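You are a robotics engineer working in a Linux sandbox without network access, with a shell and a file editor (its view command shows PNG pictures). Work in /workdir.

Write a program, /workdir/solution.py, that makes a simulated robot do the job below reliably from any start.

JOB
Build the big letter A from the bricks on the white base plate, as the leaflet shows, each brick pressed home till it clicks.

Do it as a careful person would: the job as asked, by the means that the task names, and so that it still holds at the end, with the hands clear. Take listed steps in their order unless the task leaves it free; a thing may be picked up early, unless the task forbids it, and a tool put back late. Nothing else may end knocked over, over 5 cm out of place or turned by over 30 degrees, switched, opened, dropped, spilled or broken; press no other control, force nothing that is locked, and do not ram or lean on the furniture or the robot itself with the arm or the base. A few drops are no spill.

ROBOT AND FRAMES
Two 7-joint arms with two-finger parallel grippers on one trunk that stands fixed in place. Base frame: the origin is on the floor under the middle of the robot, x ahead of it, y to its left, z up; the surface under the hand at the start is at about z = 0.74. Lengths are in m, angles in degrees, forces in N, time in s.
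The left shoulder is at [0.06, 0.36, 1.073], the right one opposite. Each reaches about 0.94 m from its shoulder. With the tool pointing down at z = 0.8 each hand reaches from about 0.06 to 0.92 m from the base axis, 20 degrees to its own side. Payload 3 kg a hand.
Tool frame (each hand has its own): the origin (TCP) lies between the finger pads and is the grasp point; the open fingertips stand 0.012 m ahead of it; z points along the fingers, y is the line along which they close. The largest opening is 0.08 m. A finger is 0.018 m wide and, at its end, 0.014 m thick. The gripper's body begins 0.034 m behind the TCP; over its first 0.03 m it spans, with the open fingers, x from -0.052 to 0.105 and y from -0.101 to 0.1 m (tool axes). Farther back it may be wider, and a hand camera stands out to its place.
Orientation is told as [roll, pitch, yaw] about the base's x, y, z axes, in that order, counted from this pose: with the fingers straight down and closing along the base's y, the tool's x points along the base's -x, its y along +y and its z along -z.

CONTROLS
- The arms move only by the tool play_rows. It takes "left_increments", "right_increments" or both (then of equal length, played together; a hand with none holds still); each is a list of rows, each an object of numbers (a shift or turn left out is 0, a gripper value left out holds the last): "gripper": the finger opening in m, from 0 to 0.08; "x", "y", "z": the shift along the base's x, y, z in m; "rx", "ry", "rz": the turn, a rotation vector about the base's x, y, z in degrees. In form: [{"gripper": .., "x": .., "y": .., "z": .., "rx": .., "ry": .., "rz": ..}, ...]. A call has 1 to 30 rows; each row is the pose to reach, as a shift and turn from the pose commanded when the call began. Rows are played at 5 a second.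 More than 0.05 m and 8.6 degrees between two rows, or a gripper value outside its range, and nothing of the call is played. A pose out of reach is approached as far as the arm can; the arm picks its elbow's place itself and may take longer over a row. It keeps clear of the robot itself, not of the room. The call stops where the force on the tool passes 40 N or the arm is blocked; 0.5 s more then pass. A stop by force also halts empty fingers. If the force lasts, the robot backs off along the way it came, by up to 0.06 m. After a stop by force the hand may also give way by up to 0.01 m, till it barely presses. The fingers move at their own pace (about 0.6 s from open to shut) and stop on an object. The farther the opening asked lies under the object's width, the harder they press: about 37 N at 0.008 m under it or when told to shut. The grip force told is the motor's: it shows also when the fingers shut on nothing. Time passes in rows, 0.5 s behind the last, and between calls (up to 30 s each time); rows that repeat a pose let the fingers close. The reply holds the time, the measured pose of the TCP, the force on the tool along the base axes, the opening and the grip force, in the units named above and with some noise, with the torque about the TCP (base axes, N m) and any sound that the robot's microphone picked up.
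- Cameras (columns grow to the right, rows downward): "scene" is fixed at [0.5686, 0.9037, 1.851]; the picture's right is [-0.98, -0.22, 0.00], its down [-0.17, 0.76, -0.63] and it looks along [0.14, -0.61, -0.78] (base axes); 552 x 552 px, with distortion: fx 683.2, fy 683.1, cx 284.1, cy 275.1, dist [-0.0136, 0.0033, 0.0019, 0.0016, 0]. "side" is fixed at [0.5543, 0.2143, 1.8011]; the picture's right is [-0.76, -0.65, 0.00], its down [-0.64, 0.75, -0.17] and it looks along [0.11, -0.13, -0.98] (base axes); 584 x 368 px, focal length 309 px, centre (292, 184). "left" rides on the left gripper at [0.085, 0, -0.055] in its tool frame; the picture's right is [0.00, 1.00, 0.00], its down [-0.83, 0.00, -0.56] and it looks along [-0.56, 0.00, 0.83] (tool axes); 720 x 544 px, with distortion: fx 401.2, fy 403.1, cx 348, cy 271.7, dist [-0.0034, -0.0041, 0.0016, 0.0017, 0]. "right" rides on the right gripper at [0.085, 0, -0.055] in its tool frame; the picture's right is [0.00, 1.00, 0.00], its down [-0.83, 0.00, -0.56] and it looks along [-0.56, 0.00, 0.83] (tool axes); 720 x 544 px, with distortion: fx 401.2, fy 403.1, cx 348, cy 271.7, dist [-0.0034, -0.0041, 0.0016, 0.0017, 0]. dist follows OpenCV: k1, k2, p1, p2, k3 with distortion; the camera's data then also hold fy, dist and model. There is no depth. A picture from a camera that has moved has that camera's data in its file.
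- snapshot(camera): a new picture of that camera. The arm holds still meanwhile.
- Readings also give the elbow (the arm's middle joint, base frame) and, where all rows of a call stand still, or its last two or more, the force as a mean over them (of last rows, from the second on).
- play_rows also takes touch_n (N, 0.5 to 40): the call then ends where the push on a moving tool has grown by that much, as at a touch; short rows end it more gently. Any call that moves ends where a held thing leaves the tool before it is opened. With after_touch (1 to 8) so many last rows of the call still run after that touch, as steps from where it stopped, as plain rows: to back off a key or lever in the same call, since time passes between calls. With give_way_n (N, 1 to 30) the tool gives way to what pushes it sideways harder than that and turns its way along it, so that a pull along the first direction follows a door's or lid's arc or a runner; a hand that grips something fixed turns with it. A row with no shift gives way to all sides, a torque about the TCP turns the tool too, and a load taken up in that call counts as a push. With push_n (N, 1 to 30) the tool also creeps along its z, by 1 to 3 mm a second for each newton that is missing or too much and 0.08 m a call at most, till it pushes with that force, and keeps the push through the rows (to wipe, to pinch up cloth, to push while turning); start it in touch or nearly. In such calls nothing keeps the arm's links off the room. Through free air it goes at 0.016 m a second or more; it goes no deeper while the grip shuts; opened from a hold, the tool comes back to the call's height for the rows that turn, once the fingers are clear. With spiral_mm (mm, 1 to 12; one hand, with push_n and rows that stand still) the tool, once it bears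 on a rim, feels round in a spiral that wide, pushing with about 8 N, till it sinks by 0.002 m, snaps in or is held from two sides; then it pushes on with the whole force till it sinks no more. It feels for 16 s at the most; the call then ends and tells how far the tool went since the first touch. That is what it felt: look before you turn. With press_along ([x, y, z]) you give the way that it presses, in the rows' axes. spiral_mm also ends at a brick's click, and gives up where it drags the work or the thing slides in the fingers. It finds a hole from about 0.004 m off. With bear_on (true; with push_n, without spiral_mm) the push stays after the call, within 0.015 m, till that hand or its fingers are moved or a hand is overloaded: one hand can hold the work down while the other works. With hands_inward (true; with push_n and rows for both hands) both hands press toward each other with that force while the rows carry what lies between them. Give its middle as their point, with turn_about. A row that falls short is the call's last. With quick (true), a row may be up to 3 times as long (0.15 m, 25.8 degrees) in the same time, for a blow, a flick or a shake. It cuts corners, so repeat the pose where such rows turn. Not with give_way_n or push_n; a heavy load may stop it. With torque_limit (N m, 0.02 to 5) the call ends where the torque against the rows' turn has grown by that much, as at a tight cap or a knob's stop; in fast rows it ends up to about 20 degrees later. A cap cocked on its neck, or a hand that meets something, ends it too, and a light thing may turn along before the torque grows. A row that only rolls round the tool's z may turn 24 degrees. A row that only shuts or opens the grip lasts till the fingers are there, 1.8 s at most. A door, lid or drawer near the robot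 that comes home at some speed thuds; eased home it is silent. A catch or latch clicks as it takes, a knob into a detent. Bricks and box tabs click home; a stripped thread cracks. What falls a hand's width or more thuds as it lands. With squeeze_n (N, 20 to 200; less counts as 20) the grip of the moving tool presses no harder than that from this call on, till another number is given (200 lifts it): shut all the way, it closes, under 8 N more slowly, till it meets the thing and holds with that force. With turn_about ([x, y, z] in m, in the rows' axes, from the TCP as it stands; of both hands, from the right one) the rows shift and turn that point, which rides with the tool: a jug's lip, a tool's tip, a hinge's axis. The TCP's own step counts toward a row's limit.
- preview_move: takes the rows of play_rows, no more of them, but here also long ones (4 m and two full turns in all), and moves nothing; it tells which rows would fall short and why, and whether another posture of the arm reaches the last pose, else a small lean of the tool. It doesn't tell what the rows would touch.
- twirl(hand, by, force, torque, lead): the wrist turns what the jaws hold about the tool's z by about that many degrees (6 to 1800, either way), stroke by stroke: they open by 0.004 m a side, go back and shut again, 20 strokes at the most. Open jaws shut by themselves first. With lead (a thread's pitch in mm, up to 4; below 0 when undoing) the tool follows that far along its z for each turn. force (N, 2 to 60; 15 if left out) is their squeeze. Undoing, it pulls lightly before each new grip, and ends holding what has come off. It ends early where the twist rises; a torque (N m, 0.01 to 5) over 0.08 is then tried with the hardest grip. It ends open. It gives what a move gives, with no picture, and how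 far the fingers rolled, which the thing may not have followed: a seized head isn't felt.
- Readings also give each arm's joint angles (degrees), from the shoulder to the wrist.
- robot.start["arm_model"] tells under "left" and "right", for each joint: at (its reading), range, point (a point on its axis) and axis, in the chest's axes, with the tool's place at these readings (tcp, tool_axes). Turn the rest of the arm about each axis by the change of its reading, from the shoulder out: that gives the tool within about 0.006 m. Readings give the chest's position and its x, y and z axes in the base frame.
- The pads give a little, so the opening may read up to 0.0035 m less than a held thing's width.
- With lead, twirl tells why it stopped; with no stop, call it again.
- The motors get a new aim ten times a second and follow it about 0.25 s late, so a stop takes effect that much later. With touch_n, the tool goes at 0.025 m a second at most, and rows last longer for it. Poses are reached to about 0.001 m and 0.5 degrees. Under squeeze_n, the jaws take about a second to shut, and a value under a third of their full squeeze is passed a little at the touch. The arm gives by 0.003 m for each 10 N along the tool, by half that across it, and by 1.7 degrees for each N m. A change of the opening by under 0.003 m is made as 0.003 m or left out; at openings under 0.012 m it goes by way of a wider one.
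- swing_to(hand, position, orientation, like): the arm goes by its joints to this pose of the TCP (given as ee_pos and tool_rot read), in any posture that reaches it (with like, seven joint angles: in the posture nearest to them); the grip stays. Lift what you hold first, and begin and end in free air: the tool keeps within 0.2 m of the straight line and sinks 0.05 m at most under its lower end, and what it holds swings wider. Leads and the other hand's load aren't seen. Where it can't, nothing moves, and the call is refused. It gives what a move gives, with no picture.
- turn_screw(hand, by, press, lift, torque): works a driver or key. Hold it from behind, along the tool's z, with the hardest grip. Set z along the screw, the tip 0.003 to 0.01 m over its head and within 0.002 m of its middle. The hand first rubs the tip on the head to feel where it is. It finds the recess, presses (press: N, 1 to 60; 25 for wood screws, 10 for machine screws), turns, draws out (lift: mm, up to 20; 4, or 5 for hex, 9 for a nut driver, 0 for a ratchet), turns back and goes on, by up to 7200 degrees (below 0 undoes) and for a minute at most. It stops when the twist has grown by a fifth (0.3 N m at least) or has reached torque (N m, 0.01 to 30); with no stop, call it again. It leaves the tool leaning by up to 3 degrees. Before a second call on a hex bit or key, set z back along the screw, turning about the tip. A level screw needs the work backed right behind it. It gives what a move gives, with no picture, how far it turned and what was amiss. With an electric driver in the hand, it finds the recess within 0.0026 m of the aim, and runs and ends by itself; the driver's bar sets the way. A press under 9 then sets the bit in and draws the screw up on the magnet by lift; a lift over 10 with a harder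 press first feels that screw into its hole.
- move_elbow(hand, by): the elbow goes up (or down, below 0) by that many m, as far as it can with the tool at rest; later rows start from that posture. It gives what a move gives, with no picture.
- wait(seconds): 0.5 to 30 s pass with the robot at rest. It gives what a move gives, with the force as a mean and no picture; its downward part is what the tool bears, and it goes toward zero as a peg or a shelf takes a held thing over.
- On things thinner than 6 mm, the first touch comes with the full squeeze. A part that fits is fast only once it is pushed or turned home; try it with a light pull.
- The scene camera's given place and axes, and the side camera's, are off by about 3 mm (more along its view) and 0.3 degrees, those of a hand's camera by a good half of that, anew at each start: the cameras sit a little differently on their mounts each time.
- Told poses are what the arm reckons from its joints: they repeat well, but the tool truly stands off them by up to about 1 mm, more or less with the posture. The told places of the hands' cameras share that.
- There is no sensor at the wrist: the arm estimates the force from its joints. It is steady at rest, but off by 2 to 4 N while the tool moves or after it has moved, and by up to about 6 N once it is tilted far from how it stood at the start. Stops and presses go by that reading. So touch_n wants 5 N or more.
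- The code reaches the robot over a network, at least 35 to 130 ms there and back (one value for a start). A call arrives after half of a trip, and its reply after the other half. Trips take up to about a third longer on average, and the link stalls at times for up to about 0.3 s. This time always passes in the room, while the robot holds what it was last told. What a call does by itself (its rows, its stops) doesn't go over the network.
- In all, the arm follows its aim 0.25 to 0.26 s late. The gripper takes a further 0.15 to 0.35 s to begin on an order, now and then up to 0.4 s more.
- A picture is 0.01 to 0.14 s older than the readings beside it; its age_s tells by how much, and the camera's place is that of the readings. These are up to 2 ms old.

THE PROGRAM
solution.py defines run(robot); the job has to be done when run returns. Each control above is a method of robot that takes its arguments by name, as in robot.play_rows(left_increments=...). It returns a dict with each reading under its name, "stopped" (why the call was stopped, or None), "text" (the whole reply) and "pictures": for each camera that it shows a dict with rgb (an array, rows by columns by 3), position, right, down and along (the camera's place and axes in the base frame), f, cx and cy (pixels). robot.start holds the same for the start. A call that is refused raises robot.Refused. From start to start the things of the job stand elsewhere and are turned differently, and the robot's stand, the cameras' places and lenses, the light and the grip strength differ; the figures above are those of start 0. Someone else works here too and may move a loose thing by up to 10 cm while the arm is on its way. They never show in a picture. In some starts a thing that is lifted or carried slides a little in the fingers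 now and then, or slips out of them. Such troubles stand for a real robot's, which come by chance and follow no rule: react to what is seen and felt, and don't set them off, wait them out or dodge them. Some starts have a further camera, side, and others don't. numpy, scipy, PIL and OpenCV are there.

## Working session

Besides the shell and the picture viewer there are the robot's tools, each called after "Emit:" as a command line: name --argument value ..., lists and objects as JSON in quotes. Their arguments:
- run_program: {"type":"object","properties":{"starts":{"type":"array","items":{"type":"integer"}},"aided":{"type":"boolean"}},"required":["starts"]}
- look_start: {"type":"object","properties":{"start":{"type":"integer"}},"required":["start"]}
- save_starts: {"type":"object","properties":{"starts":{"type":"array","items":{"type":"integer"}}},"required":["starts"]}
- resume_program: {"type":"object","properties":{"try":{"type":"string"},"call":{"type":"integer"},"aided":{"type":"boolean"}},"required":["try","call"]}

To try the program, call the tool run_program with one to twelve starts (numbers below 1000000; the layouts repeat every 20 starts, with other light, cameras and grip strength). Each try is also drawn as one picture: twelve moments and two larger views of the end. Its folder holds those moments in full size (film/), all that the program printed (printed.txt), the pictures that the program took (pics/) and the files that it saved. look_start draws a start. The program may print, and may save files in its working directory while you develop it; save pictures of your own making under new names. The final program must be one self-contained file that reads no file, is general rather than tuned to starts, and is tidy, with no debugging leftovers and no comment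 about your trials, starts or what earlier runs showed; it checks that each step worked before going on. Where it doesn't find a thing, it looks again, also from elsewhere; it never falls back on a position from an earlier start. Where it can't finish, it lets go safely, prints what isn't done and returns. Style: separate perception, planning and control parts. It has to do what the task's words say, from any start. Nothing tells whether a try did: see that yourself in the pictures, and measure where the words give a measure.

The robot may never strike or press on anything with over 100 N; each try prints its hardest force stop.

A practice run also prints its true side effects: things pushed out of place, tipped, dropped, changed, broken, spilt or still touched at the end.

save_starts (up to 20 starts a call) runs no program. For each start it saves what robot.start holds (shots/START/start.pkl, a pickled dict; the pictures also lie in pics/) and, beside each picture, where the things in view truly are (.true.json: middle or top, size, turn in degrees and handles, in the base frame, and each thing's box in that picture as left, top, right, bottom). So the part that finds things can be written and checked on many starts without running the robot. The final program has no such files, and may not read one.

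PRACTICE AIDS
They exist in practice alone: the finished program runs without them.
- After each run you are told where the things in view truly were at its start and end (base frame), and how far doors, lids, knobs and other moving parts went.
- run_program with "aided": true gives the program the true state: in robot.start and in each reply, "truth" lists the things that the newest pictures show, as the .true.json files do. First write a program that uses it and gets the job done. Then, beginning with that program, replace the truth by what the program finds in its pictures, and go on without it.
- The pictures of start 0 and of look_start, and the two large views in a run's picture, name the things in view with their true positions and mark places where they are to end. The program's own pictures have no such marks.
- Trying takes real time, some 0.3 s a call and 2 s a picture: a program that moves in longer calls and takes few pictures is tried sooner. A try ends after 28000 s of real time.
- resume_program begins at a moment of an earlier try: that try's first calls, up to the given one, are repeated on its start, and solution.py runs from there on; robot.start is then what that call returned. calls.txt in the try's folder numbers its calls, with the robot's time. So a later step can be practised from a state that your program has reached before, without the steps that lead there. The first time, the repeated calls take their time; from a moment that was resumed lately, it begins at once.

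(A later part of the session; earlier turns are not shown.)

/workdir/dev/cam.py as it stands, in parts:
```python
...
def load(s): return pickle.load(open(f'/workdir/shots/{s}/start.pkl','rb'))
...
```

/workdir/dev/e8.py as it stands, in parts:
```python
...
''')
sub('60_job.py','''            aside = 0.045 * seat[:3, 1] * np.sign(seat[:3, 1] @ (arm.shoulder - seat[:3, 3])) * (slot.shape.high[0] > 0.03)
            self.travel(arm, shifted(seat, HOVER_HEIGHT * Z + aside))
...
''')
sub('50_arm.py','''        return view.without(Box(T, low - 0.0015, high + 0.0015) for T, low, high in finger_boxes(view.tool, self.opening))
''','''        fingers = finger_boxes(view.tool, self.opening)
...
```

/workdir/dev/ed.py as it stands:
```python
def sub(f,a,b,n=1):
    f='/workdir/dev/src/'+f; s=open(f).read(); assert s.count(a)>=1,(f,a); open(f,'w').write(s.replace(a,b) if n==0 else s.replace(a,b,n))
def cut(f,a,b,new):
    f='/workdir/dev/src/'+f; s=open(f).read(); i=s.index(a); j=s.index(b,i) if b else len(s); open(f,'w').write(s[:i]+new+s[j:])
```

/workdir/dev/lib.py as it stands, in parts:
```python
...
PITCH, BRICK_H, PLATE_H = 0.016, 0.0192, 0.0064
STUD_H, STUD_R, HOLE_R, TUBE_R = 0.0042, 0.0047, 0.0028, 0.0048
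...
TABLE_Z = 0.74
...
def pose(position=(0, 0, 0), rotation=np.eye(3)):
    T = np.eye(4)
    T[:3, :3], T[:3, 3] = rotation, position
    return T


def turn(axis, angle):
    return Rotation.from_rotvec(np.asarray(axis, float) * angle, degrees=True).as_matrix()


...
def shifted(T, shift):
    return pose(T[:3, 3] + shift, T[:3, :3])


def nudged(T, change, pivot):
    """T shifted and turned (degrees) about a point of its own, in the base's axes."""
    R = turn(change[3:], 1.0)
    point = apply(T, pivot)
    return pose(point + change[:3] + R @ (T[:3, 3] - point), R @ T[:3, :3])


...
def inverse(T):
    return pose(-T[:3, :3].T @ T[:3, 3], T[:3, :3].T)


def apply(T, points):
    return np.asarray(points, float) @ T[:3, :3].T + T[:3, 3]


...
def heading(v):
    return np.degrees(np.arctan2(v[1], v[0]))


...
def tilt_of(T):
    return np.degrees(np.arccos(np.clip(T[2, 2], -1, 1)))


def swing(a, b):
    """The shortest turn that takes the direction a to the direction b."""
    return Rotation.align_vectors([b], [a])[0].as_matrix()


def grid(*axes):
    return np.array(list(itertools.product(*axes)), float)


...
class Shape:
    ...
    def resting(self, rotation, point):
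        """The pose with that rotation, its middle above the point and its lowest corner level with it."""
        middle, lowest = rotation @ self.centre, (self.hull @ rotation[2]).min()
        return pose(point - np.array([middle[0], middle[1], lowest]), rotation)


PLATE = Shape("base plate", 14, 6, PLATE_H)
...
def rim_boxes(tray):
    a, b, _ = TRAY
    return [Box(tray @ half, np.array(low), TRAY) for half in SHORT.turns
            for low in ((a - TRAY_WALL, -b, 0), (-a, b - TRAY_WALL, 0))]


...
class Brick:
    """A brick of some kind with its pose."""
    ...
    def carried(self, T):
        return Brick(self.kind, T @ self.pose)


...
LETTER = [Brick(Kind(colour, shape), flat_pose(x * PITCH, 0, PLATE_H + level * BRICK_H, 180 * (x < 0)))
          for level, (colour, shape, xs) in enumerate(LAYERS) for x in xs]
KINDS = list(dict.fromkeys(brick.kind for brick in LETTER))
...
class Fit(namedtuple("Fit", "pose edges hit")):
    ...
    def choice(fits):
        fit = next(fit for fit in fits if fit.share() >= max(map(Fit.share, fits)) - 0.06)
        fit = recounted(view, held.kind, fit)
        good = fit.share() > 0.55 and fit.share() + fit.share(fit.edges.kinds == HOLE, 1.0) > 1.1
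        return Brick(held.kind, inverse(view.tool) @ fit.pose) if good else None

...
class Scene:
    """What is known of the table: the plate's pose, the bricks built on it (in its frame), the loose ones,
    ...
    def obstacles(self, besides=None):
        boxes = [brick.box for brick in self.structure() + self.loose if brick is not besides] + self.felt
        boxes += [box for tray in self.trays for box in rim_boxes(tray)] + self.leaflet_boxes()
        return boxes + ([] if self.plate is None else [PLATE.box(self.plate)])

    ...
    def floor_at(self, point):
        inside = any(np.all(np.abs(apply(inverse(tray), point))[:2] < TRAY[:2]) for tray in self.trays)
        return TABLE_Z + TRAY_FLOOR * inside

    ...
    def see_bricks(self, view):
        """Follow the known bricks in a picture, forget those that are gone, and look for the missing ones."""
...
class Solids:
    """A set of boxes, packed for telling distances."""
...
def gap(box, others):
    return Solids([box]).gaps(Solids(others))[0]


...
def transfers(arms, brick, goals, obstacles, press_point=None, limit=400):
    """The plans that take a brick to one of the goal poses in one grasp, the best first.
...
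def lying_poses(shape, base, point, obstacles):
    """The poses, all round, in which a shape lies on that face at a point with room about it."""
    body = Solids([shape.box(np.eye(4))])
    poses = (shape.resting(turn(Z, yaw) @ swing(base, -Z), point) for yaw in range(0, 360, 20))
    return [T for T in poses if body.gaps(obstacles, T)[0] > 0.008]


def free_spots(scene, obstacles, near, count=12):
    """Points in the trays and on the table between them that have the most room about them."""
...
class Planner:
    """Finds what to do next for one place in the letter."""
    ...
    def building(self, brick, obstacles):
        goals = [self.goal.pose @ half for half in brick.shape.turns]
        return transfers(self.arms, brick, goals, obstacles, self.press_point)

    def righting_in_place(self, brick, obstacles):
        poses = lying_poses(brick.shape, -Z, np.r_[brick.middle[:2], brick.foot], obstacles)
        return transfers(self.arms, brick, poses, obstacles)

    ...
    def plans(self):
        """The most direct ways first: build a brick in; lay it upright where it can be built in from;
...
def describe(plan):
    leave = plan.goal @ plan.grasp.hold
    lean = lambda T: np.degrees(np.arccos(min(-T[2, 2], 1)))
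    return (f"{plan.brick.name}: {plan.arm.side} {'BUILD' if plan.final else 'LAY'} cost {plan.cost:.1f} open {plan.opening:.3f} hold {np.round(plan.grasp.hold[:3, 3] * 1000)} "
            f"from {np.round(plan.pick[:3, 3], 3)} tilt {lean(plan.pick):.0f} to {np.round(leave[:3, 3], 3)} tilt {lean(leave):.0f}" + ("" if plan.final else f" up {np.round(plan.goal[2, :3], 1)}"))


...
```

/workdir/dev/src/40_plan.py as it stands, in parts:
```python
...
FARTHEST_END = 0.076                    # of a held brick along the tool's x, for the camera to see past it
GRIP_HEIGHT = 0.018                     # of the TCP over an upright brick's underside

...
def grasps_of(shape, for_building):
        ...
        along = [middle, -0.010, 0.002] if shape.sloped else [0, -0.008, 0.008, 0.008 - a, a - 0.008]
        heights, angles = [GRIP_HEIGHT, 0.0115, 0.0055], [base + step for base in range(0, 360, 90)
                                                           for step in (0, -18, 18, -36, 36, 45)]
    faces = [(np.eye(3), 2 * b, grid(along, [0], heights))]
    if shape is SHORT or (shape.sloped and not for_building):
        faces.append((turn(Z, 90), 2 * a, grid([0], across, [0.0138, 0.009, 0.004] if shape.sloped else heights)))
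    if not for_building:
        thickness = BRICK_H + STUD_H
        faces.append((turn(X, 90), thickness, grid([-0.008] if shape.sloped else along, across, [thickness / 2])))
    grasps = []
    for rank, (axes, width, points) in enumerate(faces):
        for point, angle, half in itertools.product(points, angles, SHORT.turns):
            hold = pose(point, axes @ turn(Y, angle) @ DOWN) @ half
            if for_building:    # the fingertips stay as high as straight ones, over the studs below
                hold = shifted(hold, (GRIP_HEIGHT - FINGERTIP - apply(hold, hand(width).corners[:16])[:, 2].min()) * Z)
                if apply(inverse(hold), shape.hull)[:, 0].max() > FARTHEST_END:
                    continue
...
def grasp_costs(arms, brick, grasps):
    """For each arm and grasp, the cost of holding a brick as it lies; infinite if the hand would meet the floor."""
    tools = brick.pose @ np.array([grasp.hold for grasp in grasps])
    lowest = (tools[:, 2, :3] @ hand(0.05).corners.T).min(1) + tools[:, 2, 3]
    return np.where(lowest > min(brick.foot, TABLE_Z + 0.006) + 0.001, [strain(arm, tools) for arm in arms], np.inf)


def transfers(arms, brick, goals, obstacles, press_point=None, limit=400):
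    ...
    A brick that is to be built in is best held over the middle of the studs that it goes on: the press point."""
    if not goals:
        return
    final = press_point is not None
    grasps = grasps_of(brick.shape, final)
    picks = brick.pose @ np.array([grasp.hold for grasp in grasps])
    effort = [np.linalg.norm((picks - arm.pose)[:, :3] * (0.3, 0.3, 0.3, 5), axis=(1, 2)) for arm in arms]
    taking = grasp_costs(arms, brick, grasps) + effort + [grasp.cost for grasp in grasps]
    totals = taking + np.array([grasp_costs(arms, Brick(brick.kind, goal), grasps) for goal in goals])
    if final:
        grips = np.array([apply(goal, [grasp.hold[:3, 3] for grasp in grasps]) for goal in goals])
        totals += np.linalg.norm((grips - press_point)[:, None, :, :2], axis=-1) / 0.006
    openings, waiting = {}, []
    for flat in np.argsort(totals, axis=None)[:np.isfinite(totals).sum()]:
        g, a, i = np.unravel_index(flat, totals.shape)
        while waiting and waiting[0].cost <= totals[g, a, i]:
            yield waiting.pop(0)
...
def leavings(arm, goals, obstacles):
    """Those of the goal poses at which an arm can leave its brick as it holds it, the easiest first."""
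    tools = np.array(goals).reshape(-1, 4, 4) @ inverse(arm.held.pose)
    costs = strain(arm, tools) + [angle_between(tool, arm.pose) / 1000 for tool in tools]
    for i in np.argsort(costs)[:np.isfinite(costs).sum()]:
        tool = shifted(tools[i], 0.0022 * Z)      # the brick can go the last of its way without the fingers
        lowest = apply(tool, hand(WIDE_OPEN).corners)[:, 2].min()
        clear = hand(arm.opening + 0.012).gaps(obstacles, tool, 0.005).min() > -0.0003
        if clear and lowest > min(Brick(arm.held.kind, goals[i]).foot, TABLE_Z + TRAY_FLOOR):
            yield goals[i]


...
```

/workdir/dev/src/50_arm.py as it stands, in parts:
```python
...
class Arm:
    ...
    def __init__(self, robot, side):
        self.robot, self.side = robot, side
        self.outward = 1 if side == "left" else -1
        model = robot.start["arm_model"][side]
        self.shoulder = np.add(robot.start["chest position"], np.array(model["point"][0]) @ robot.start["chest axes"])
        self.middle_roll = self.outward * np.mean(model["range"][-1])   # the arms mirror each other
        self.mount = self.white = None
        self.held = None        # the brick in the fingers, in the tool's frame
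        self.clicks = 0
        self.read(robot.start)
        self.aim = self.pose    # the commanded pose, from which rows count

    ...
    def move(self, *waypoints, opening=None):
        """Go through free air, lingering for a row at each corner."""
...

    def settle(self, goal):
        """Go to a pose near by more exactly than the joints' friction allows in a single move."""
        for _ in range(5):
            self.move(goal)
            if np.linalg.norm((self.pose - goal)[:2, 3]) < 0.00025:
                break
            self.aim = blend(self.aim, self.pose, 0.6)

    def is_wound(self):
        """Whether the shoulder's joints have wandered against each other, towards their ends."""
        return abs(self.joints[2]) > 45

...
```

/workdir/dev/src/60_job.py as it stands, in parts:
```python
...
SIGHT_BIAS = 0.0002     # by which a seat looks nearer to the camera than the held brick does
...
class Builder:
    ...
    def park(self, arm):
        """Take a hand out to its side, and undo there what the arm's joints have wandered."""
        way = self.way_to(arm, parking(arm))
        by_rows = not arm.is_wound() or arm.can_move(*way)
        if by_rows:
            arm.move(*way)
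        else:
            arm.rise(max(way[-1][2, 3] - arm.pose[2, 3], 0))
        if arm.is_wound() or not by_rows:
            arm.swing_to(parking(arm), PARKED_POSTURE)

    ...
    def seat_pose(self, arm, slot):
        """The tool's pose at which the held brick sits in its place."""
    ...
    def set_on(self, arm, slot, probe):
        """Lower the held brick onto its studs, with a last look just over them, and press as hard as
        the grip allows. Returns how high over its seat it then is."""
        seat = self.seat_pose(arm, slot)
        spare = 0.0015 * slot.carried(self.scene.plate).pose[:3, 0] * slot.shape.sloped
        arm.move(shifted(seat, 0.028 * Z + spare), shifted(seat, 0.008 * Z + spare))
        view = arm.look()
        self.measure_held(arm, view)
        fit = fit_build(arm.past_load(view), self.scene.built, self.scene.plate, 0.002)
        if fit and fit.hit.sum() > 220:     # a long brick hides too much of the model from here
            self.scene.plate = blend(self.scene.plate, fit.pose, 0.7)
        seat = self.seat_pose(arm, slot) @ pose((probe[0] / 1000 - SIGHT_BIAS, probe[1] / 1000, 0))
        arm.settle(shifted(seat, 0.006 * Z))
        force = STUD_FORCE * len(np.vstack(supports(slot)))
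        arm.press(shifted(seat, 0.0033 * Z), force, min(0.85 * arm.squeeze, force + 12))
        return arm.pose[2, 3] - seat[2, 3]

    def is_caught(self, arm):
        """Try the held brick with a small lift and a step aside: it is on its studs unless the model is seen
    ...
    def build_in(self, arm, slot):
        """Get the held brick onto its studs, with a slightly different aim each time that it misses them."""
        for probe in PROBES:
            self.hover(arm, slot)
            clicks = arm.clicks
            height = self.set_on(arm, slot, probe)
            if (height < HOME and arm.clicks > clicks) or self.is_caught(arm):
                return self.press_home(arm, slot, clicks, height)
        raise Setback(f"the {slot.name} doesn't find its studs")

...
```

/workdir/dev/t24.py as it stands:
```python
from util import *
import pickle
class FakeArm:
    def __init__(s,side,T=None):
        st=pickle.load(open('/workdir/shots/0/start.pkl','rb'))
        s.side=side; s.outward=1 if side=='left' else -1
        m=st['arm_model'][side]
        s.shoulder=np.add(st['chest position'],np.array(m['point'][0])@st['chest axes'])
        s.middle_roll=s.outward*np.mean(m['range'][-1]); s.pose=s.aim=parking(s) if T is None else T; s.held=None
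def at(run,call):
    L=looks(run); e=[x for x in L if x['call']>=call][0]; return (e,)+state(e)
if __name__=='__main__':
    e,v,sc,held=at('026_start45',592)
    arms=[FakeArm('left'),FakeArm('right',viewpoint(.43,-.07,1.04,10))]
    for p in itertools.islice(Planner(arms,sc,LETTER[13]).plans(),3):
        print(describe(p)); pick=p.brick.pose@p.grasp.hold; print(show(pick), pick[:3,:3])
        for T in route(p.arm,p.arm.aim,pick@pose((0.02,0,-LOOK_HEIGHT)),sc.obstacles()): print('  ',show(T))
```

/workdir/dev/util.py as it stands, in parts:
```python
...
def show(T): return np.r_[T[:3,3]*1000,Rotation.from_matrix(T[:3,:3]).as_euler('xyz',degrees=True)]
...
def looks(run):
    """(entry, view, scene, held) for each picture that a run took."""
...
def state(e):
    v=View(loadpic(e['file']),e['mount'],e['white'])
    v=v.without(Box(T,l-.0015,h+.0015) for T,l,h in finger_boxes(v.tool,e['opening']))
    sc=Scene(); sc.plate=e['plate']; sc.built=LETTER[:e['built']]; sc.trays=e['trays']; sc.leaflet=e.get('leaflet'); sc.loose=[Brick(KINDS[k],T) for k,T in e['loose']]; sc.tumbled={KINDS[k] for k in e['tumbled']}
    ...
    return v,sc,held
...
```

```bash
cd /workdir/dev; cat t26.py; echo ----; cat drops.py mkdrop.sh; sed -n 110,226p src/10_geo.py
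```

```text
"""Monte Carlo: share of dropped bricks (along the carrying path) for which the planner has a plan."""
from t24 import *
import time
rng=np.random.default_rng(int(sys.argv[1])); N=int(sys.argv[2])
runs=['024_start42','024_start44','024_start52','025_start53','025_start57','025_start58','025_start59','025_start60','025_start63','025_start68','025_start74','025_start76']
LL={r:pickle.load(open(f'/workdir/runs/{r}/looks.pkl','rb')) for r in runs}
def scene_of(e):
    sc=Scene(); sc.plate=e['plate']; sc.built=LETTER[:e['built']]; sc.trays=e['trays']; sc.loose=[Brick(KINDS[k],T) for k,T in e['loose']]
    mid=np.mean([t[:3,3] for t in sc.trays],0); sc.leaflet=flat_pose(sc.plate[0,3]+0.195,sc.plate[1,3]-0.01,TABLE_Z,-5)@LEAFLET_STAND
    return sc
def sample_case():
    while True:
        r=rng.choice(runs); es=[e for e in LL[r] if e['by']=='hover']; e=es[rng.integers(len(es))]
        sc=scene_of(e); slot=LETTER[e['built']]; goal=slot.carried(sc.plate)
        tray=sc.trays[rng.integers(2)]; f=rng.uniform(0.2,1.0)
        p=(1-f)*tray[:3,3]+f*goal.middle+np.r_[rng.normal(0,0.03,2),0]
        base=[-Z,-Z,-Z,Z,Y,-Y][rng.integers(6)]
        if slot.shape.sloped and base is Z: base=slot.shape.bases[-1]
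        R=turn(Z,rng.uniform(0,360))@swing(base,-Z)
        on=np.all(np.abs(apply(inverse(sc.plate),p))[:2]<PLATE.high[:2])
        b=Brick(slot.kind,slot.shape.resting(R,np.r_[p[:2],TABLE_Z+PLATE_H+STUD_H+0.0008 if on else sc.floor_at(p)]))
        if gap(b.box,sc.obstacles())>0.0001:
            sc.loose=[x for x in sc.loose if x.kind!=slot.kind]+[b]
            return r,sc,slot,b,on,base
if __name__=='__main__':
  res=[]
  for i in range(N):
    r,sc,slot,b,on,base=sample_case(); t=time.process_time()
    p=next(Planner([FakeArm('left'),FakeArm('right')],sc,slot).plans(),None)
    loc=apply(inverse(sc.plate),b.middle)
    tag='NONE' if p is None else 'other' if p.brick is not b else 'build' if p.final else 'lay%s'%np.round(p.goal[2,:3]).astype(int)
    res.append(tag[:3]); print(r[4:],len(sc.built),b.name,'plate' if on else 'table',base,np.round(loc*1000),tag,round(time.process_time()-t,1),flush=True)
  print({k:res.count(k) for k in set(res)})
----


# practice only: let bricks fall at random moments of their way
class Dropper(Counted):
    def __init__(self, robot):
        super().__init__(robot)
        self.random = np.random.default_rng(int(1e4 * abs(robot.start["left_ee_pos"][0] + robot.start["right_ee_pos"][1])) + SEED)
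        self.done = {}

    def play_rows(self, **kw):
        import sys
        CALLS[0] += 1
        side = "left" if "left_increments" in kw else "right"
        arm, rows = BUILDER.arms[side == "right"], kw[side + "_increments"]
        names = [f.name for f in __import__("traceback").extract_stack()]
        n = len(BUILDER.scene.built)
        if (arm.held and len(kw) == 1 and "move" in names and "is_caught" not in names and len(rows) > 1 and n in SLOTS
                and self.done.get(n, 0) < 1 and self.random.random() < (0.55 if len(rows) > 3 else 0.6)):
            self.done[n] = self.done.get(n, 0) + 1
            k = self.random.integers(1, len(rows) + 1)
            k = max(k, self.random.integers(1, len(rows) + 1))
            part = [dict(row) for row in rows[:k]]
            for row in part[max(k - 2, 0):]:
                row["gripper"] = arm.opening + 0.006
            self.robot.play_rows(**{side + "_increments": part})
            reply = self.robot.play_rows(**{side + "_increments": [{"gripper": arm.opening + 0.01}]})
            note(f"DROPPED {arm.held.name} in {names[-6:-3]} row {k}/{len(rows)} at {reply[side + '_ee_pos']}")
            self.robot.play_rows(**{side + "_increments": [{"z": 0.035}]})
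            reply = self.robot.play_rows(**{side + "_increments": [{"gripper": 0.0}]})
            CALLS[0] += 3
            reply["stopped"] = "the held thing left the tool"
            return reply
        return self.robot.play_rows(**kw)


def run(robot):
    global BUILDER
    BUILDER = Builder(Dropper(robot))
    BUILDER.build()


# practice only: spoil the remembered pose of the plate, as if it had been moved
def spoil(b, arm, slot):
    n = len(b.scene.built)
    if n in MOVES and n not in LAST.setdefault("moved", []):
        LAST["moved"].append(n)
        random = b.arms[0].robot.random
        shift = random.uniform(0.01, 0.1) * (turn(Z, random.uniform(0, 360)) @ X)
        angle = random.choice([0, 0, random.uniform(-20, 20)])
        b.scene.plate = nudged(b.scene.plate, np.r_[shift, 0, 0, angle], np.zeros(3))
        note(f"SPOILT {np.round(shift * 1000)} {angle:.0f}")


spy(Builder, "hover", before=spoil)
#!/bin/bash
# mkdrop.sh SEED "slots"
bash /workdir/dev/build.sh debug
(echo; echo "SEED, SLOTS, MOVES = $1, $2, ${3:-()}"; cat /workdir/dev/drops.py) >> /workdir/solution.py
OUTLINE, CREASE, HOLE = range(3)    # kinds of edges; a HOLE has its darker side on the left


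class Shape:
    """A brick or the plate: a prism with studs. Its origin is the middle of its underside,
    x runs along its length; a sloped brick has its studs at -x and falls towards +x."""

    def __init__(self, name, columns, rows, height, sloped=False):
        a, b = columns * PITCH / 2 - SEAM, rows * PITCH / 2 - SEAM
        self.name, self.sloped = name, sloped
        self.low, self.high = np.array([-a, -b, 0.0]), np.array([a, b, height])
        self.centre = (self.low + self.high) / 2
        top = [(a, SLOPE_TOE), (SLOPE_CREST, height)] if sloped else [(a, height)]
        profile = np.array([(-a, 0.0), (a, 0.0), *top, (-a, height)])
        xs, ys = ((np.arange(n) - (n - 1) / 2) * PITCH for n in (columns, rows))
        self.studs = grid(xs[:1] if sloped else xs, ys, [height + STUD_H])
        self.tubes = grid(xs[1:] - PITCH / 2, [0], [0])
        self.blocks = [(self.low, np.array([x, b, z])) for x, z in np.linspace(top[0], top[-1], 5 if sloped else 1)]
        self.inside = np.vstack([grid(*map(np.arange, low + 0.002, high, [0.004] * 3)) for low, high in self.blocks])
        self.edges = []     # two ends, and the normals of the two faces that meet there
        sides = unit(np.roll(profile, -1, 0) - profile)
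        normals = np.c_[sides[:, 1], 0 * sides[:, 0], -sides[:, 0]]
        for i, (x, z) in enumerate(profile):
            x2, z2 = profile[(i + 1) % len(profile)]
            self.edges.append(np.array([(x, -b, z), (x, b, z), normals[i - 1], normals[i]]))
            self.edges += [np.array([(x, s * b, z), (x2, s * b, z2), normals[i], s * Y]) for s in (-1, 1)]
        ring = np.array([turn(Z, angle) @ X for angle in range(0, 360, 45)])
        points = np.vstack([[(x, y, z) for x, z in profile for y in (-b, b)],
                            (self.studs[:, None] + STUD_R * ring).reshape(-1, 3)])
        self.hull = points[ConvexHull(points).vertices]
        self.bases = [-Z, Y, -Y, -X, normals[2]] if sloped else [-Z, Z, Y, X]   # the faces it can lie on
        self.turns = [np.eye(4)] if sloped else [np.eye(4), flat_pose(0, 0, 0, 180)]   # these leave it the same

    def box(self, T):
        return Box(T, self.low, self.high + STUD_H * Z)

    def resting(self, rotation, point):
        """The pose with that rotation, its middle above the point and its lowest corner level with it."""
        middle, lowest = rotation @ self.centre, (self.hull @ rotation[2]).min()
        return pose(point - np.array([middle[0], middle[1], lowest]), rotation)


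PLATE = Shape("base plate", 14, 6, PLATE_H)
SHORT, MIDDLE, LONG = (Shape(f"2x{n}", n, 2, BRICK_H) for n in (3, 6, 10))
SLOPE = Shape("sloped 2x2", 2, 2, BRICK_H, sloped=True)

TRAY = np.array([0.139, 0.134, 0.015])     # half its length, half its width, and the height of its rim
TRAY_WALL, TRAY_FLOOR = 0.007, 0.005
LEAFLET = np.array([0.1485, 0.21, 0.0])    # half its height and half its width
LEAFLET_STAND = pose(rotation=turn(Y, -60)) @ pose(LEAFLET[0] * X)     # its middle, from that of its lower edge


def rim_boxes(tray):
    a, b, _ = TRAY
    return [Box(tray @ half, np.array(low), TRAY) for half in SHORT.turns
            for low in ((a - TRAY_WALL, -b, 0), (-a, b - TRAY_WALL, 0))]


Kind = namedtuple("Kind", "colour shape")


class Brick:
    """A brick of some kind with its pose."""

    def __init__(self, kind, T):
        self.kind, self.shape, self.pose = kind, kind.shape, T
        self.name = f"{kind.colour} {kind.shape.name} brick"
        self.box, self.middle, self.hull = self.shape.box(T), apply(T, self.shape.centre), apply(T, self.shape.hull)
        self.foot, self.top = self.hull[:, 2].min(), self.hull[:, 2].max()

    def carried(self, T):
        return Brick(self.kind, T @ self.pose)


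# The leaflet's layers from the plate up: colour, shape, and the bricks' middles in studs from the plate's middle.
LAYERS = [("blue", SHORT, (-4.5, 4.5)), ("orange", SHORT, (-4.5, 4.5)), ("red", SHORT, (-3.5, 3.5)),
          ("green", SHORT, (-3.5, 3.5)), ("yellow", LONG, (0,)), ("blue", SHORT, (-2.5, 2.5)),
          ("orange", SHORT, (-2.5, 2.5)), ("pink", MIDDLE, (0,)), ("pink", SLOPE, (-1, 1))]
LETTER = [Brick(Kind(colour, shape), flat_pose(x * PITCH, 0, PLATE_H + level * BRICK_H, 180 * (x < 0)))
          for level, (colour, shape, xs) in enumerate(LAYERS) for x in xs]
KINDS = list(dict.fromkeys(brick.kind for brick in LETTER))


def supports(slot):
    """The studs that enter a brick of the letter, in its own frame: one array for each thing it stands on."""
    groups = [apply(inverse(slot.pose), studs)
              for studs in [PLATE.studs] + [apply(brick.pose, brick.shape.studs) for brick in LETTER]]
    groups = [studs[np.all((studs > slot.shape.low) & (studs < slot.shape.high), 1)] for studs in groups]
    return [studs for studs in groups if len(studs)]


DOWN = np.diag([-1.0, 1.0, -1.0])      # the tool's axes with the fingers straight down
CAMERA_MOUNT = pose((0.085, 0, -0.055), turn(Z, 90) @ turn(X, -34.2))
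FINGERTIP, WIDE_OPEN = 0.0124, 0.08


def finger_boxes(tool, opening):
    """The two fingertips and the two shanks."""
    h = opening / 2
    return [Box(tool @ side, np.array(low), np.array(high))
            for low, high in (((-0.009, h, -0.012), (0.009, h + 0.0145, FINGERTIP)),
                              ((-0.011, h + 0.004, -0.036), (0.011, h + 0.027, -0.012)))
            for side in SHORT.turns]


def under_fingertips(tool, opening):
    """Boxes for what the outer parts of the fingertips would rest on."""
    return [Box(tool @ side, np.array((-0.009, opening / 2 + 0.011, FINGERTIP)),
                np.array((0.009, opening / 2 + 0.02, FINGERTIP + 0.02))) for side in SHORT.turns]


def hand_boxes(tool, opening):
    """The fingers, the gripper's body, the box on its back, the camera and the wrist."""
    return finger_boxes(tool, opening) + [Box(tool, np.array(low), np.array(high)) for low, high in (
        ((-0.028, -0.101, -0.11), (0.028, 0.101, -0.034)), ((-0.052, -0.035, -0.10), (0, 0.035, -0.0455)),
        ((0, -0.03, -0.10), (0.105, 0.03, -0.056)), ((-0.05, -0.05, -0.26), (0.05, 0.05, -0.11)))]
```

```bash
cd /workdir/dev; export OMP_NUM_THREADS=1 OPENBLAS_NUM_THREADS=1; nproc; grep -n "class FakeArm" -A8 t24.py; cat > t51.py <<'E'
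from t24 import FakeArm
from util import *
L=looks('042_start115')
e=[e for e in L if e['call']==679][0]
v,sc,held=state(e); sc.see_bricks(v)
slot=LETTER[len(sc.built)]
arms=[FakeArm('left'),FakeArm('right')]
P=Planner(arms,sc,slot); b=sc.loose[0]; ob=Solids(sc.obstacles(b))
print(show(b.pose))
print('in place',[describe(p) for p in itertools.islice(P.righting_in_place(b,ob),3)])
for s in free_spots(sc,ob,b.middle):
    poses=lying_poses(b.shape,-Z,s,ob)
    can=[T for T in poses if any(transfers(arms,b,[T],ob))]
    print(s,len(poses),[int(show(T)[5]) for T in can],[any(P.building(Brick(b.kind,T),ob)) for T in can])
for p in itertools.islice(P.plans(),5): print(describe(p),show(p.goal))
E
python t51.py
```

```text
1
3:class FakeArm:
4-    def __init__(s,side,T=None):
5-        st=pickle.load(open('/workdir/shots/0/start.pkl','rb'))
6-        s.side=side; s.outward=1 if side=='left' else -1
7-        m=st['arm_model'][side]
8-        s.shoulder=np.add(st['chest position'],np.array(m['point'][0])@st['chest axes'])
9-        s.middle_roll=s.outward*np.mean(m['range'][-1]); s.pose=s.aim=parking(s) if T is None else T; s.held=None
10-def at(run,call):
11-    L=looks(run); e=[x for x in L if x['call']>=call][0]; return (e,)+state(e)
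[560.13  63.94 755.3   89.23   0.17  99.79]
in place []
[0.57 0.07 0.74] 18 [] []
[0.52 0.07 0.74] 18 [] []
[0.61 0.07 0.74] 18 [] []
[0.48 0.07 0.74] 18 [] []
[0.43 0.07 0.74] 18 [] []
[0.55 0.25 0.74] 18 [] []
[0.51 0.25 0.74] 18 [] []
[0.57 0.29 0.74] 18 [] []
[0.46 0.25 0.74] 18 [] []
[0.52 0.29 0.74] 18 [] []
[0.48 0.29 0.74] 18 [] []
[ 0.57 -0.28  0.74] 18 [] []
pink sloped 2x2 brick: left LAY cost 5.5 open 0.056 hold [0. 0. 4.] from [0.56 0.07 0.76] tilt 1 to [0.57 0.07 0.76] tilt 0 up [0. 1. 0.] [578.06  70.22 755.8   90.    -0.   -60.  ]
pink sloped 2x2 brick: left LAY cost 5.5 open 0.056 hold [0. 0. 4.] from [0.56 0.07 0.76] tilt 1 to [0.56 0.07 0.76] tilt 0 up [0. 1. 0.] [561.43  70.22 755.8   90.     0.    60.  ]
pink sloped 2x2 brick: left LAY cost 5.5 open 0.056 hold [0. 0. 4.] from [0.56 0.07 0.76] tilt 1 to [0.52 0.07 0.76] tilt 0 up [0. 1. 0.] [516.43  70.22 755.8   90.     0.    60.  ]
pink sloped 2x2 brick: left LAY cost 5.5 open 0.056 hold [0. 0. 4.] from [0.56 0.07 0.76] tilt 1 to [0.53 0.07 0.76] tilt 0 up [0. 1. 0.] [534.2   67.08 755.8   90.     0.   -80.  ]
pink sloped 2x2 brick: left LAY cost 5.5 open 0.056 hold [0. 0. 4.] from [0.56 0.07 0.76] tilt 1 to [0.61 0.07 0.76] tilt 0 up [0. 1. 0.] [608.58  72.77 755.8   90.     0.    40.  ]
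```

```bash
cd /workdir/dev; export OMP_NUM_THREADS=1 OPENBLAS_NUM_THREADS=1; cat > t52.py <<'E'
"""Monte Carlo of whole recoveries after a drop.  t52.py seed N [cases]"""
from t24 import *
import time,collections
runs=[r.split('/')[2] for r in sorted(glob.glob('../runs/033*')+glob.glob('../runs/042*'))]
LL={r:pickle.load(open(f'/workdir/runs/{r}/looks.pkl','rb')) for r in runs}
ARMS=[FakeArm('left'),FakeArm('right')]
def scene_of(e):
    sc=Scene(); sc.plate=e['plate']; sc.built=LETTER[:e['built']]; sc.trays=e['trays']; sc.leaflet=e['leaflet']; sc.loose=[Brick(KINDS[k],T) for k,T in e['loose']]
    return sc
def sample_case(rng):
    while True:
        r=rng.choice(runs); es=[e for e in LL[r] if e['by']=='hover']; e=es[rng.integers(len(es))]
        sc=scene_of(e); slot=LETTER[e['built']]; goal=slot.carried(sc.plate)
        tray=sc.trays[rng.integers(2)]; f=rng.uniform(0.0,1.0)
        p=(1-f)*tray[:3,3]+f*goal.middle+np.r_[rng.normal(0,0.04,2),0]
        base=[-Z,-Z,Z,Y,-Y][rng.integers(5)]
        if slot.shape.sloped and base is Z: base=slot.shape.bases[-1-rng.integers(2)]
        R=turn(Z,rng.uniform(0,360))@swing(base,-Z)
        on=np.all(np.abs(apply(inverse(sc.plate),p))[:2]<PLATE.high[:2])
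        b=Brick(slot.kind,slot.shape.resting(R,np.r_[p[:2],TABLE_Z+PLATE_H+STUD_H+0.0008 if on else sc.floor_at(p)]))
        if gap(b.box,sc.obstacles())>0.0001:
            sc.loose=[x for x in sc.loose if x.kind!=slot.kind]+[b]
            return r,sc,slot,b,on,base
def chain(sc,slot,rng):
    steps=[]
    for _ in range(7):
        p=next(Planner(ARMS,sc,slot).plans(),None)
        if p is None: return 'NONE',steps
        if getattr(p,'final',0): return 'ok',steps
        steps.append(('shove' if not hasattr(p,'grasp') else 'other' if p.brick.kind!=slot.kind else 'lay')+''.join('%d'%round(v) for v in p.goal[2,:3]))
        T=nudged(p.goal,np.r_[rng.normal(0,0.0015,2),0,0,0,rng.normal(0,1)],p.brick.shape.centre)
        b=Brick(p.brick.kind,T)
        if steps[-1]=='lay-101' or tilt_of(T)<45 and tilt_of(T)>3: b=Brick(b.kind,b.shape.resting(turn(Z,heading(T[:3,0]+1e-9*X)),np.r_[b.middle[:2],b.foot]))
        sc.loose=[x for x in sc.loose if x is not p.brick]+[b]
    return 'LOOP',steps
if __name__=='__main__':
  res=collections.Counter(); seed=int(sys.argv[1])
  for i in map(int,sys.argv[3].split(',')) if len(sys.argv)>3 else range(int(sys.argv[2])):
    rng=np.random.default_rng(seed*1000+i)
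    r,sc,slot,b,on,base=sample_case(rng); t=time.process_time()
    loc=apply(inverse(sc.plate),b.middle); rim=gap(b.box,[x for t_ in sc.trays for x in rim_boxes(t_)])
    out,steps=chain(sc,slot,rng); res[out,min(len(steps),3) if out=='ok' else 0]+=1
    if out!='ok' or len(steps)>2 or len(sys.argv)>3: print(i,out,r[9:],len(sc.built),b.name,'plate' if on else 'table',base,np.round(loc*1000),'rim %.0f'%(rim*1000),steps,round(time.process_time()-t),flush=True)
  print(sorted(res.items()))
E
timeout 560 python t52.py 1 200
```

```text
4 ok 97 2 orange 2x3 brick table [0. 0. 1.] [ 21. 247.  19.] rim 12 ['other001', 'other001', 'lay100', 'lay001'] 5
5 ok 96 1 blue 2x3 brick table [-0. -1. -0.] [  59. -164.   20.] rim 7 ['other001', 'other001', 'lay001'] 4
17 NONE 92 14 pink sloped 2x2 brick plate [-0. -1. -0.] [-46.  44.  27.] rim 30 [] 2
33 NONE 99 13 pink 2x6 brick plate [-0. -1. -0.] [ -6. -15.  27.] rim 30 [] 1
35 ok 110 4 red 2x3 brick table [0. 0. 1.] [ 155. -238.   19.] rim 30 ['other001', 'lay010', 'lay001'] 3
37 LOOP 95 14 pink sloped 2x2 brick table [-0. -1. -0.] [  60. -275.   21.] rim 30 ['lay010', 'lay010', 'lay010', 'lay010', 'lay010', 'lay010', 'lay010'] 34
53 NONE 99 9 blue 2x3 brick plate [0. 1. 0.] [-22.  -6.  28.] rim 30 [] 3
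62 NONE 136 15 pink sloped 2x2 brick table [-0. -0. -1.] [-6. 90. 10.] rim 30 [] 1
67 LOOP 100 14 pink sloped 2x2 brick table [-0. -1. -0.] [-189. -250.   20.] rim 30 ['lay010', 'lay010', 'lay010', 'lay010', 'lay010', 'lay010', 'lay010'] 37
69 LOOP 98 15 pink sloped 2x2 brick table [-0. -1. -0.] [ 79. 217.  20.] rim 30 ['lay010', 'lay010', 'lay010', 'lay010', 'lay010', 'lay010', 'lay010'] 38
74 NONE 98 15 pink sloped 2x2 brick plate [-0. -0. -1.] [-24.  12.  21.] rim 30 [] 1
79 ok 93 5 red 2x3 brick plate [0. 0. 1.] [-0. -6. 25.] rim 30 ['lay00-1', 'lay0-10', 'lay001'] 3
80 NONE 99 14 pink sloped 2x2 brick plate [-0. -1. -0.] [  9. -45.  27.] rim 30 [] 2
81 NONE 125 10 blue 2x3 brick table [-0. -0. -1.] [ 36. -79.   9.] rim 30 [] 1
86 ok 126 0 blue 2x3 brick table [0. 0. 1.] [  16. -106.   15.] rim 2 ['lay00-1', 'lay010', 'lay001'] 3
92 LOOP 92 15 pink sloped 2x2 brick table [-0. -1. -0.] [203. -70.  20.] rim 12 ['lay010', 'lay010', 'lay010', 'lay010', 'lay010', 'lay010', 'lay010'] 38
93 NONE 94 15 pink sloped 2x2 brick table [0. 1. 0.] [-144.  124.   21.] rim 1 [] 2
96 LOOP 98 15 pink sloped 2x2 brick table [-0. -1. -0.] [-129. -228.   22.] rim 30 ['lay010', 'lay010', 'lay010', 'lay010', 'lay010', 'lay010', 'lay010'] 38
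99 LOOP 96 14 pink sloped 2x2 brick table [0. 1. 0.] [  66. -241.   20.] rim 30 ['lay0-10', 'lay0-10', 'lay0-10', 'lay0-10', 'lay0-10', 'lay0-10', 'lay0-10'] 37
105 ok 92 9 blue 2x3 brick table [0. 0. 1.] [142. -24.  14.] rim 5 ['lay00-1', 'lay010', 'lay001'] 3
113 NONE 125 15 pink sloped 2x2 brick plate [-0. -0. -1.] [-7.  7. 20.] rim 30 [] 1
115 LOOP 92 14 pink sloped 2x2 brick table [0. 1. 0.] [-309.  100.   20.] rim 30 ['lay0-10', 'lay0-10', 'lay0-10', 'lay0-10', 'lay0-10', 'lay0-10', 'lay0-10'] 38
119 LOOP 98 14 pink sloped 2x2 brick table [-0. -1. -0.] [-31.  90.  16.] rim 30 ['lay010', 'lay010', 'lay010', 'lay010', 'lay010', 'lay010', 'lay010'] 36
122 ok 92 14 pink sloped 2x2 brick table [ 0.61 -0.    0.79] [130. -99.   9.] rim 19 ['lay00-1', 'lay00-1', 'lay100', 'lay001'] 8
125 NONE 99 15 pink sloped 2x2 brick plate [-0. -0. -1.] [-13. -48.  21.] rim 30 [] 1
130 NONE 94 14 pink sloped 2x2 brick table [-0. -0. -1.] [-155.   48.    9.] rim 23 [] 1
139 NONE 94 9 blue 2x3 brick plate [-0. -0. -1.] [-11.   1.  21.] rim 30 [] 1
143 LOOP 93 15 pink sloped 2x2 brick table [0. 1. 0.] [117. -68.  15.] rim 24 ['lay0-10', 'lay0-10', 'lay0-10', 'lay0-10', 'lay0-10', 'lay0-10', 'lay0-10'] 39
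144 NONE 97 12 orange 2x3 brick plate [-0. -0. -1.] [10. 35. 22.] rim 30 [] 1
150 ok 136 6 green 2x3 brick plate [0. 1. 0.] [  4. -11.  28.] rim 30 ['lay0-10', 'lay0-10', 'lay001'] 2
160 ok 95 2 orange 2x3 brick table [0. 0. 1.] [-81.  80.  14.] rim 17 ['lay00-1', 'lay0-10', 'lay001'] 3
166 LOOP 100 15 pink sloped 2x2 brick table [0. 1. 0.] [ 30. 125.  16.] rim 12 ['lay0-10', 'lay0-10', 'lay0-10', 'lay0-10', 'lay0-10', 'lay0-10', 'lay0-10'] 36
171 NONE 136 9 blue 2x3 brick plate [0. 1. 0.] [-70.  31.  27.] rim 30 [] 3
173 NONE 93 8 yellow 2x10 brick table [0. 0. 1.] [ 35. -85.  15.] rim 11 [] 1
175 ok 136 6 green 2x3 brick table [0. 1. 0.] [-101.  270.   21.] rim 30 ['lay0-10', 'lay0-10', 'lay0-10', 'lay001'] 3
191 NONE 96 15 pink sloped 2x2 brick table [-0. -0. -1.] [-27.  67.  10.] rim 30 [] 1
192 NONE 110 13 pink 2x6 brick table [-0. -1. -0.] [-16.  90.  16.] rim 30 [] 2
```

```bash
cd /workdir; for d in runs/0[1-4]*; do if [ -f $d/printed.txt ] && grep -q "slipped" $d/printed.txt && ! grep -qs DROPPED $d/notes.txt; then echo $d $(grep -c slipped $d/printed.txt) $(grep -m1 slipped $d/printed.txt | cut -c14-40) "|" $(tail -1 $d/printed.txt | cut -c1-60); fi; done; ls -d runs/0[2-4]* | wc -l; cd dev; export OMP_NUM_THREADS=1 OPENBLAS_NUM_THREADS=1; cat > t53.py <<'E'
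from t52 import *
rng=np.random.default_rng(1037)
r,sc,slot,b,on,base=sample_case(rng)
P=Planner(ARMS,sc,slot); p=next(P.plans()); print(describe(p),show(p.goal))
for T in (p.goal,nudged(p.goal,np.r_[0.001,0.001,0,0,0,1],b.shape.centre)):
    sc.loose=[x for x in sc.loose if x.kind!=b.kind]; c=Brick(b.kind,T); sc.loose.append(c); ob=Solids(sc.obstacles(c))
    print('in place',[(describe(p),show(p.goal)) for p in itertools.islice(P.righting_in_place(c,ob),2)])
    for s in free_spots(sc,ob,c.middle)[:5]:
        poses=lying_poses(c.shape,-Z,s,ob)
        can=[T for T in poses if any(transfers(ARMS,c,[T],ob))]
        print(s,len(poses),[int(show(T)[5]) for T in can],[any(P.building(Brick(b.kind,T),ob)) for T in can])
E
python t53.py
```

```text
runs/021_start44 1 yellow 2x10 brick slipped o | Not built in: yellow 2x10 brick, blue 2x3 brick, blue 2x3 br
runs/042_start115 2 pink sloped 2x2 brick slipp | Not built in: pink sloped 2x2 brick.
runs/042_start125 1 yellow 2x10 brick slipped o | The letter A is built.
109
pink sloped 2x2 brick: left LAY cost 4.7 open 0.056 hold [0. 0. 4.] from [0.53 0.21 0.76] tilt 0 to [0.53 0.24 0.76] tilt 0 up [0. 1. 0.] [ 535.72  244.11  760.8    90.     -0.   -100.  ]
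in place []
[0.53 0.25 0.74] 18 [] []
[0.56 0.28 0.74] 18 [] []
[0.5  0.28 0.74] 18 [] []
[0.53 0.31 0.74] 18 [] []
[0.47 0.25 0.74] 18 [] []
in place []
[0.53 0.25 0.74] 18 [] []
[0.56 0.28 0.74] 18 [] []
[0.5  0.28 0.74] 18 [] []
[0.53 0.31 0.74] 18 [] []
[0.47 0.25 0.74] 18 [] []
```

```bash
cd /workdir; grep -h "sloped.*LAY" runs/*/notes.txt | cut -c1-200 | sed 's/pink sloped 2x2 brick//' | tail -22; grep -l "sloped.*LAY" runs/*/notes.txt; for v in src_033 src_038; do grep -n "def grasp_costs" -A6 dev/$v/40_plan.py | tail -3; done; grep -n "def grasp_costs" -A8 dev/solution_018.py
```

```text
[526] : left LAY cost 0.3 open 0.056 hold [-5.  0. 18.] from [0.608 0.257 0.762] tilt 2 to [0.64  0.3   0.763] tilt 0 up [0. 0. 1.]
[661] : left LAY cost 5.0 open 0.056 hold [-10.   0.   6.] from [0.688 0.224 0.756] tilt 14 to [0.659 0.357 0.771] tilt 36 up [-1.  0.  0.]
[686] : left LAY cost 4.3 open 0.056 hold [-5.  0.  6.] from [0.652 0.352 0.758] tilt 4 to [0.659 0.357 0.766] tilt 45 up [-1.  0.  0.]
[712] : left LAY cost 4.3 open 0.056 hold [-5.  0.  6.] from [0.65  0.349 0.758] tilt 4 to [0.659 0.357 0.766] tilt 45 up [-1.  0.  0.]
[738] : left LAY cost 4.3 open 0.056 hold [-5.  0.  6.] from [0.652 0.352 0.758] tilt 4 to [0.659 0.357 0.766] tilt 45 up [-1.  0.  0.]
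[764] : left LAY cost 4.3 open 0.056 hold [-5.  0.  6.] from [0.65  0.35  0.758] tilt 4 to [0.659 0.357 0.766] tilt 45 up [-1.  0.  0.]
[790] : left LAY cost 4.3 open 0.056 hold [-5.  0.  6.] from [0.652 0.352 0.758] tilt 4 to [0.659 0.357 0.766] tilt 45 up [-1.  0.  0.]
[816] : left LAY cost 4.1 open 0.056 hold [-5.  0.  6.] from [0.651 0.351 0.758] tilt 3 to [0.659 0.357 0.766] tilt 45 up [-1.  0.  0.]
[842] : left LAY cost 4.3 open 0.056 hold [-5.  0.  6.] from [0.654 0.353 0.759] tilt 5 to [0.659 0.357 0.766] tilt 45 up [-1.  0.  0.]
[868] : left LAY cost 4.3 open 0.056 hold [-5.  0.  6.] from [0.652 0.351 0.758] tilt 5 to [0.659 0.357 0.766] tilt 45 up [-1.  0.  0.]
[894] : left LAY cost 4.3 open 0.056 hold [-5.  0.  6.] from [0.651 0.35  0.758] tilt 5 to [0.659 0.357 0.766] tilt 45 up [-1.  0.  0.]
[920] : left LAY cost 4.3 open 0.056 hold [-5.  0.  6.] from [0.651 0.35  0.758] tilt 4 to [0.659 0.357 0.766] tilt 45 up [-1.  0.  0.]
[946] : left LAY cost 4.2 open 0.056 hold [-5.  0.  6.] from [0.653 0.352 0.758] tilt 4 to [0.659 0.357 0.766] tilt 45 up [-1.  0.  0.]
[693] : left LAY cost 6.3 open 0.056 hold [-10.   0.   6.] from [0.616 0.161 0.757] tilt 32 to [0.643 0.112 0.766] tilt 18 up [-1.  0.  0.]
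[562] : left LAY cost 4.5 open 0.056 hold [-10.   0.   6.] from [0.649 0.114 0.759] tilt 8 to [0.657 0.275 0.763] tilt 36 up [-0.  0. -1.]
[606] : left LAY cost 8.2 open 0.056 hold [-10.   0.   6.] from [0.646 0.266 0.762] tilt 50 to [0.642 0.275 0.769] tilt 39 up [-0.8  0.   0.6]
[284] : left LAY cost 2.3 open 0.056 hold [ 0.  0. 14.] from [0.565 0.174 0.759] tilt 0 to [0.626 0.309 0.759] tilt 0 up [0. 0. 1.]
[642] : left LAY cost 2.3 open 0.056 hold [ 0.  0. 14.] from [0.741 0.24  0.759] tilt 1 to [0.671 0.234 0.759] tilt 0 up [0. 0. 1.]
[675] : left LAY cost 0.2 open 0.056 hold [-5.  0. 18.] from [0.609 0.257 0.762] tilt 1 to [0.643 0.299 0.763] tilt 0 up [0. 0. 1.]
[618] : left LAY cost 12.1 open 0.047 hold [-8.  5. 12.] from [ 0.581 -0.002  0.763] tilt 54 to [0.562 0.063 0.761] tilt 45 up [0. 1. 0.]
[663] : left LAY cost 2.3 open 0.056 hold [0. 0. 4.] from [0.57  0.07  0.755] tilt 0 to [0.564 0.064 0.756] tilt 0 up [0. 1. 0.]
[680] : left LAY cost 2.4 open 0.056 hold [0. 0. 4.] from [0.564 0.065 0.755] tilt 1 to [0.564 0.064 0.756] tilt 0 up [0. 1. 0.]
runs/025_start74/notes.txt
runs/027_start61/notes.txt
runs/027_start62/notes.txt
runs/028_start66/notes.txt
runs/028_start71/notes.txt
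runs/035_start94/notes.txt
runs/042_start115/notes.txt
117-    return np.where(lowest > min(brick.foot, TABLE_Z + 0.006) + 0.001, [strain(arm, tools) for arm in arms], np.inf)
118-
119-
117-    return np.where(lowest > min(brick.foot, TABLE_Z + 0.006) + 0.001, [strain(arm, tools) for arm in arms], np.inf)
118-
119-
869:def grasp_costs(arms, brick, grasps):
870-    """For each arm and grasp, the cost of holding a brick as it lies; infinite if the hand would meet the floor."""
871-    tools = brick.pose @ np.array([grasp.hold for grasp in grasps])
872-    lowest = (tools[:, 2, :3] @ hand(0.05).corners.T).min(1) + tools[:, 2, 3]
873-    return np.where(lowest > min(brick.foot, TABLE_Z + 0.006) + 0.001, [strain(arm, tools) for arm in arms], np.inf)
874-
875-
876-def transfers(arms, brick, goals, obstacles, press_point=None, limit=400):
877-    """The plans that take a brick to one of the goal poses in one grasp, the best first.
```

```bash
cd /workdir/dev; export OMP_NUM_THREADS=1 OPENBLAS_NUM_THREADS=1; cat > /tmp/e.py <<'E'
import sys; sys.path.insert(0,'/workdir/dev')
from ed import *
cut('50_arm.py','    def settle(self','    def is_wound','')
sub('60_job.py','arm.settle(','arm.move(')
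sub('50_arm.py','''        self.clicks = 0
''','''        self.trim = np.zeros(2)     # mm off what the camera shows, as bricks have found their studs so far
        self.clicks = 0
''')
sub('60_job.py','''        seat = self.seat_pose(arm, slot) @ pose((probe[0] / 1000 - SIGHT_BIAS, probe[1] / 1000, 0))
''','''        seat = self.seat_pose(arm, slot) @ pose(np.r_[arm.trim + probe, 0] / 1000 - SIGHT_BIAS * X)
''')
sub('60_job.py','''or self.is_caught(arm):
                return''','''or self.is_caught(arm):
                arm.trim = np.clip(arm.trim + 0.7 * np.array(probe), -0.6, 0.6)
                return''')
sub('40_plan.py','''def grasp_costs(arms, brick, grasps):
    """For each arm and grasp, the cost of holding a brick as it lies; infinite if the hand would meet the floor."""''','''def grasp_costs(arms, brick, grasps, lift=0.0):
    """For each arm and grasp, the cost of holding a brick as it lies; infinite if the hand would meet the floor,
    even when lifted by so much."""''')
sub('40_plan.py','''.min(1) + tools[:, 2, 3]
''','''.min(1) + tools[:, 2, 3] + lift
''')
sub('40_plan.py','Brick(brick.kind, goal), grasps) for goal','Brick(brick.kind, goal), grasps, LAST_DROP) for goal')
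sub('40_plan.py','''GRIP_HEIGHT =''','''LAST_DROP = 0.0026                      # how much of its way down a brick can go without the fingers
GRIP_HEIGHT =''')
sub('40_plan.py','''shifted(tools[i], 0.0022 * Z)      # the brick can go the last of its way without the fingers''','shifted(tools[i], LAST_DROP * Z)')
sub('40_plan.py','grid([-0.008] if shape.sloped else along, across, [thickness / 2])','grid([-0.008, -0.002] if shape.sloped else along, across, [thickness / 2])')
E
python /tmp/e.py; sed -i '/"settle"/d' debug.py; bash build.sh debug; awk 'length>120' src/*.py; timeout 560 python t52.py 1 0 37,67,69,92,93,96,99,115,119,122,143,166
```

```text
        faces.append((turn(X, 90), thickness, grid([-0.008, -0.002] if shape.sloped else along, across, [thickness / 2])))
37 ok 95 14 pink sloped 2x2 brick table [-0. -1. -0.] [  60. -275.   21.] rim 30 ['lay010', 'lay001'] 1
67 ok 100 14 pink sloped 2x2 brick table [-0. -1. -0.] [-189. -250.   20.] rim 30 ['lay010', 'lay001'] 1
69 ok 98 15 pink sloped 2x2 brick table [-0. -1. -0.] [ 79. 217.  20.] rim 30 ['lay010', 'lay001'] 1
92 ok 92 15 pink sloped 2x2 brick table [-0. -1. -0.] [203. -70.  20.] rim 12 ['lay001'] 0
93 NONE 94 15 pink sloped 2x2 brick table [0. 1. 0.] [-144.  124.   21.] rim 1 [] 2
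96 ok 98 15 pink sloped 2x2 brick table [-0. -1. -0.] [-129. -228.   22.] rim 30 ['lay010', 'lay001'] 1
99 ok 96 14 pink sloped 2x2 brick table [0. 1. 0.] [  66. -241.   20.] rim 30 ['lay0-10', 'lay001'] 1
115 ok 92 14 pink sloped 2x2 brick table [0. 1. 0.] [-309.  100.   20.] rim 30 ['lay0-10', 'lay0-10', 'lay001'] 1
119 ok 98 14 pink sloped 2x2 brick table [-0. -1. -0.] [-31.  90.  16.] rim 30 ['lay010', 'lay001'] 1
122 ok 92 14 pink sloped 2x2 brick table [ 0.61 -0.    0.79] [130. -99.   9.] rim 19 ['lay00-1', 'lay00-1', 'lay010', 'lay001'] 4
143 ok 93 15 pink sloped 2x2 brick table [0. 1. 0.] [117. -68.  15.] rim 24 ['lay0-10', 'lay001'] 1
166 ok 100 15 pink sloped 2x2 brick table [0. 1. 0.] [ 30. 125.  16.] rim 12 ['lay0-10', 'lay001'] 1
[(('NONE', 0), 1), (('ok', 1), 1), (('ok', 2), 8), (('ok', 3), 2)]
```

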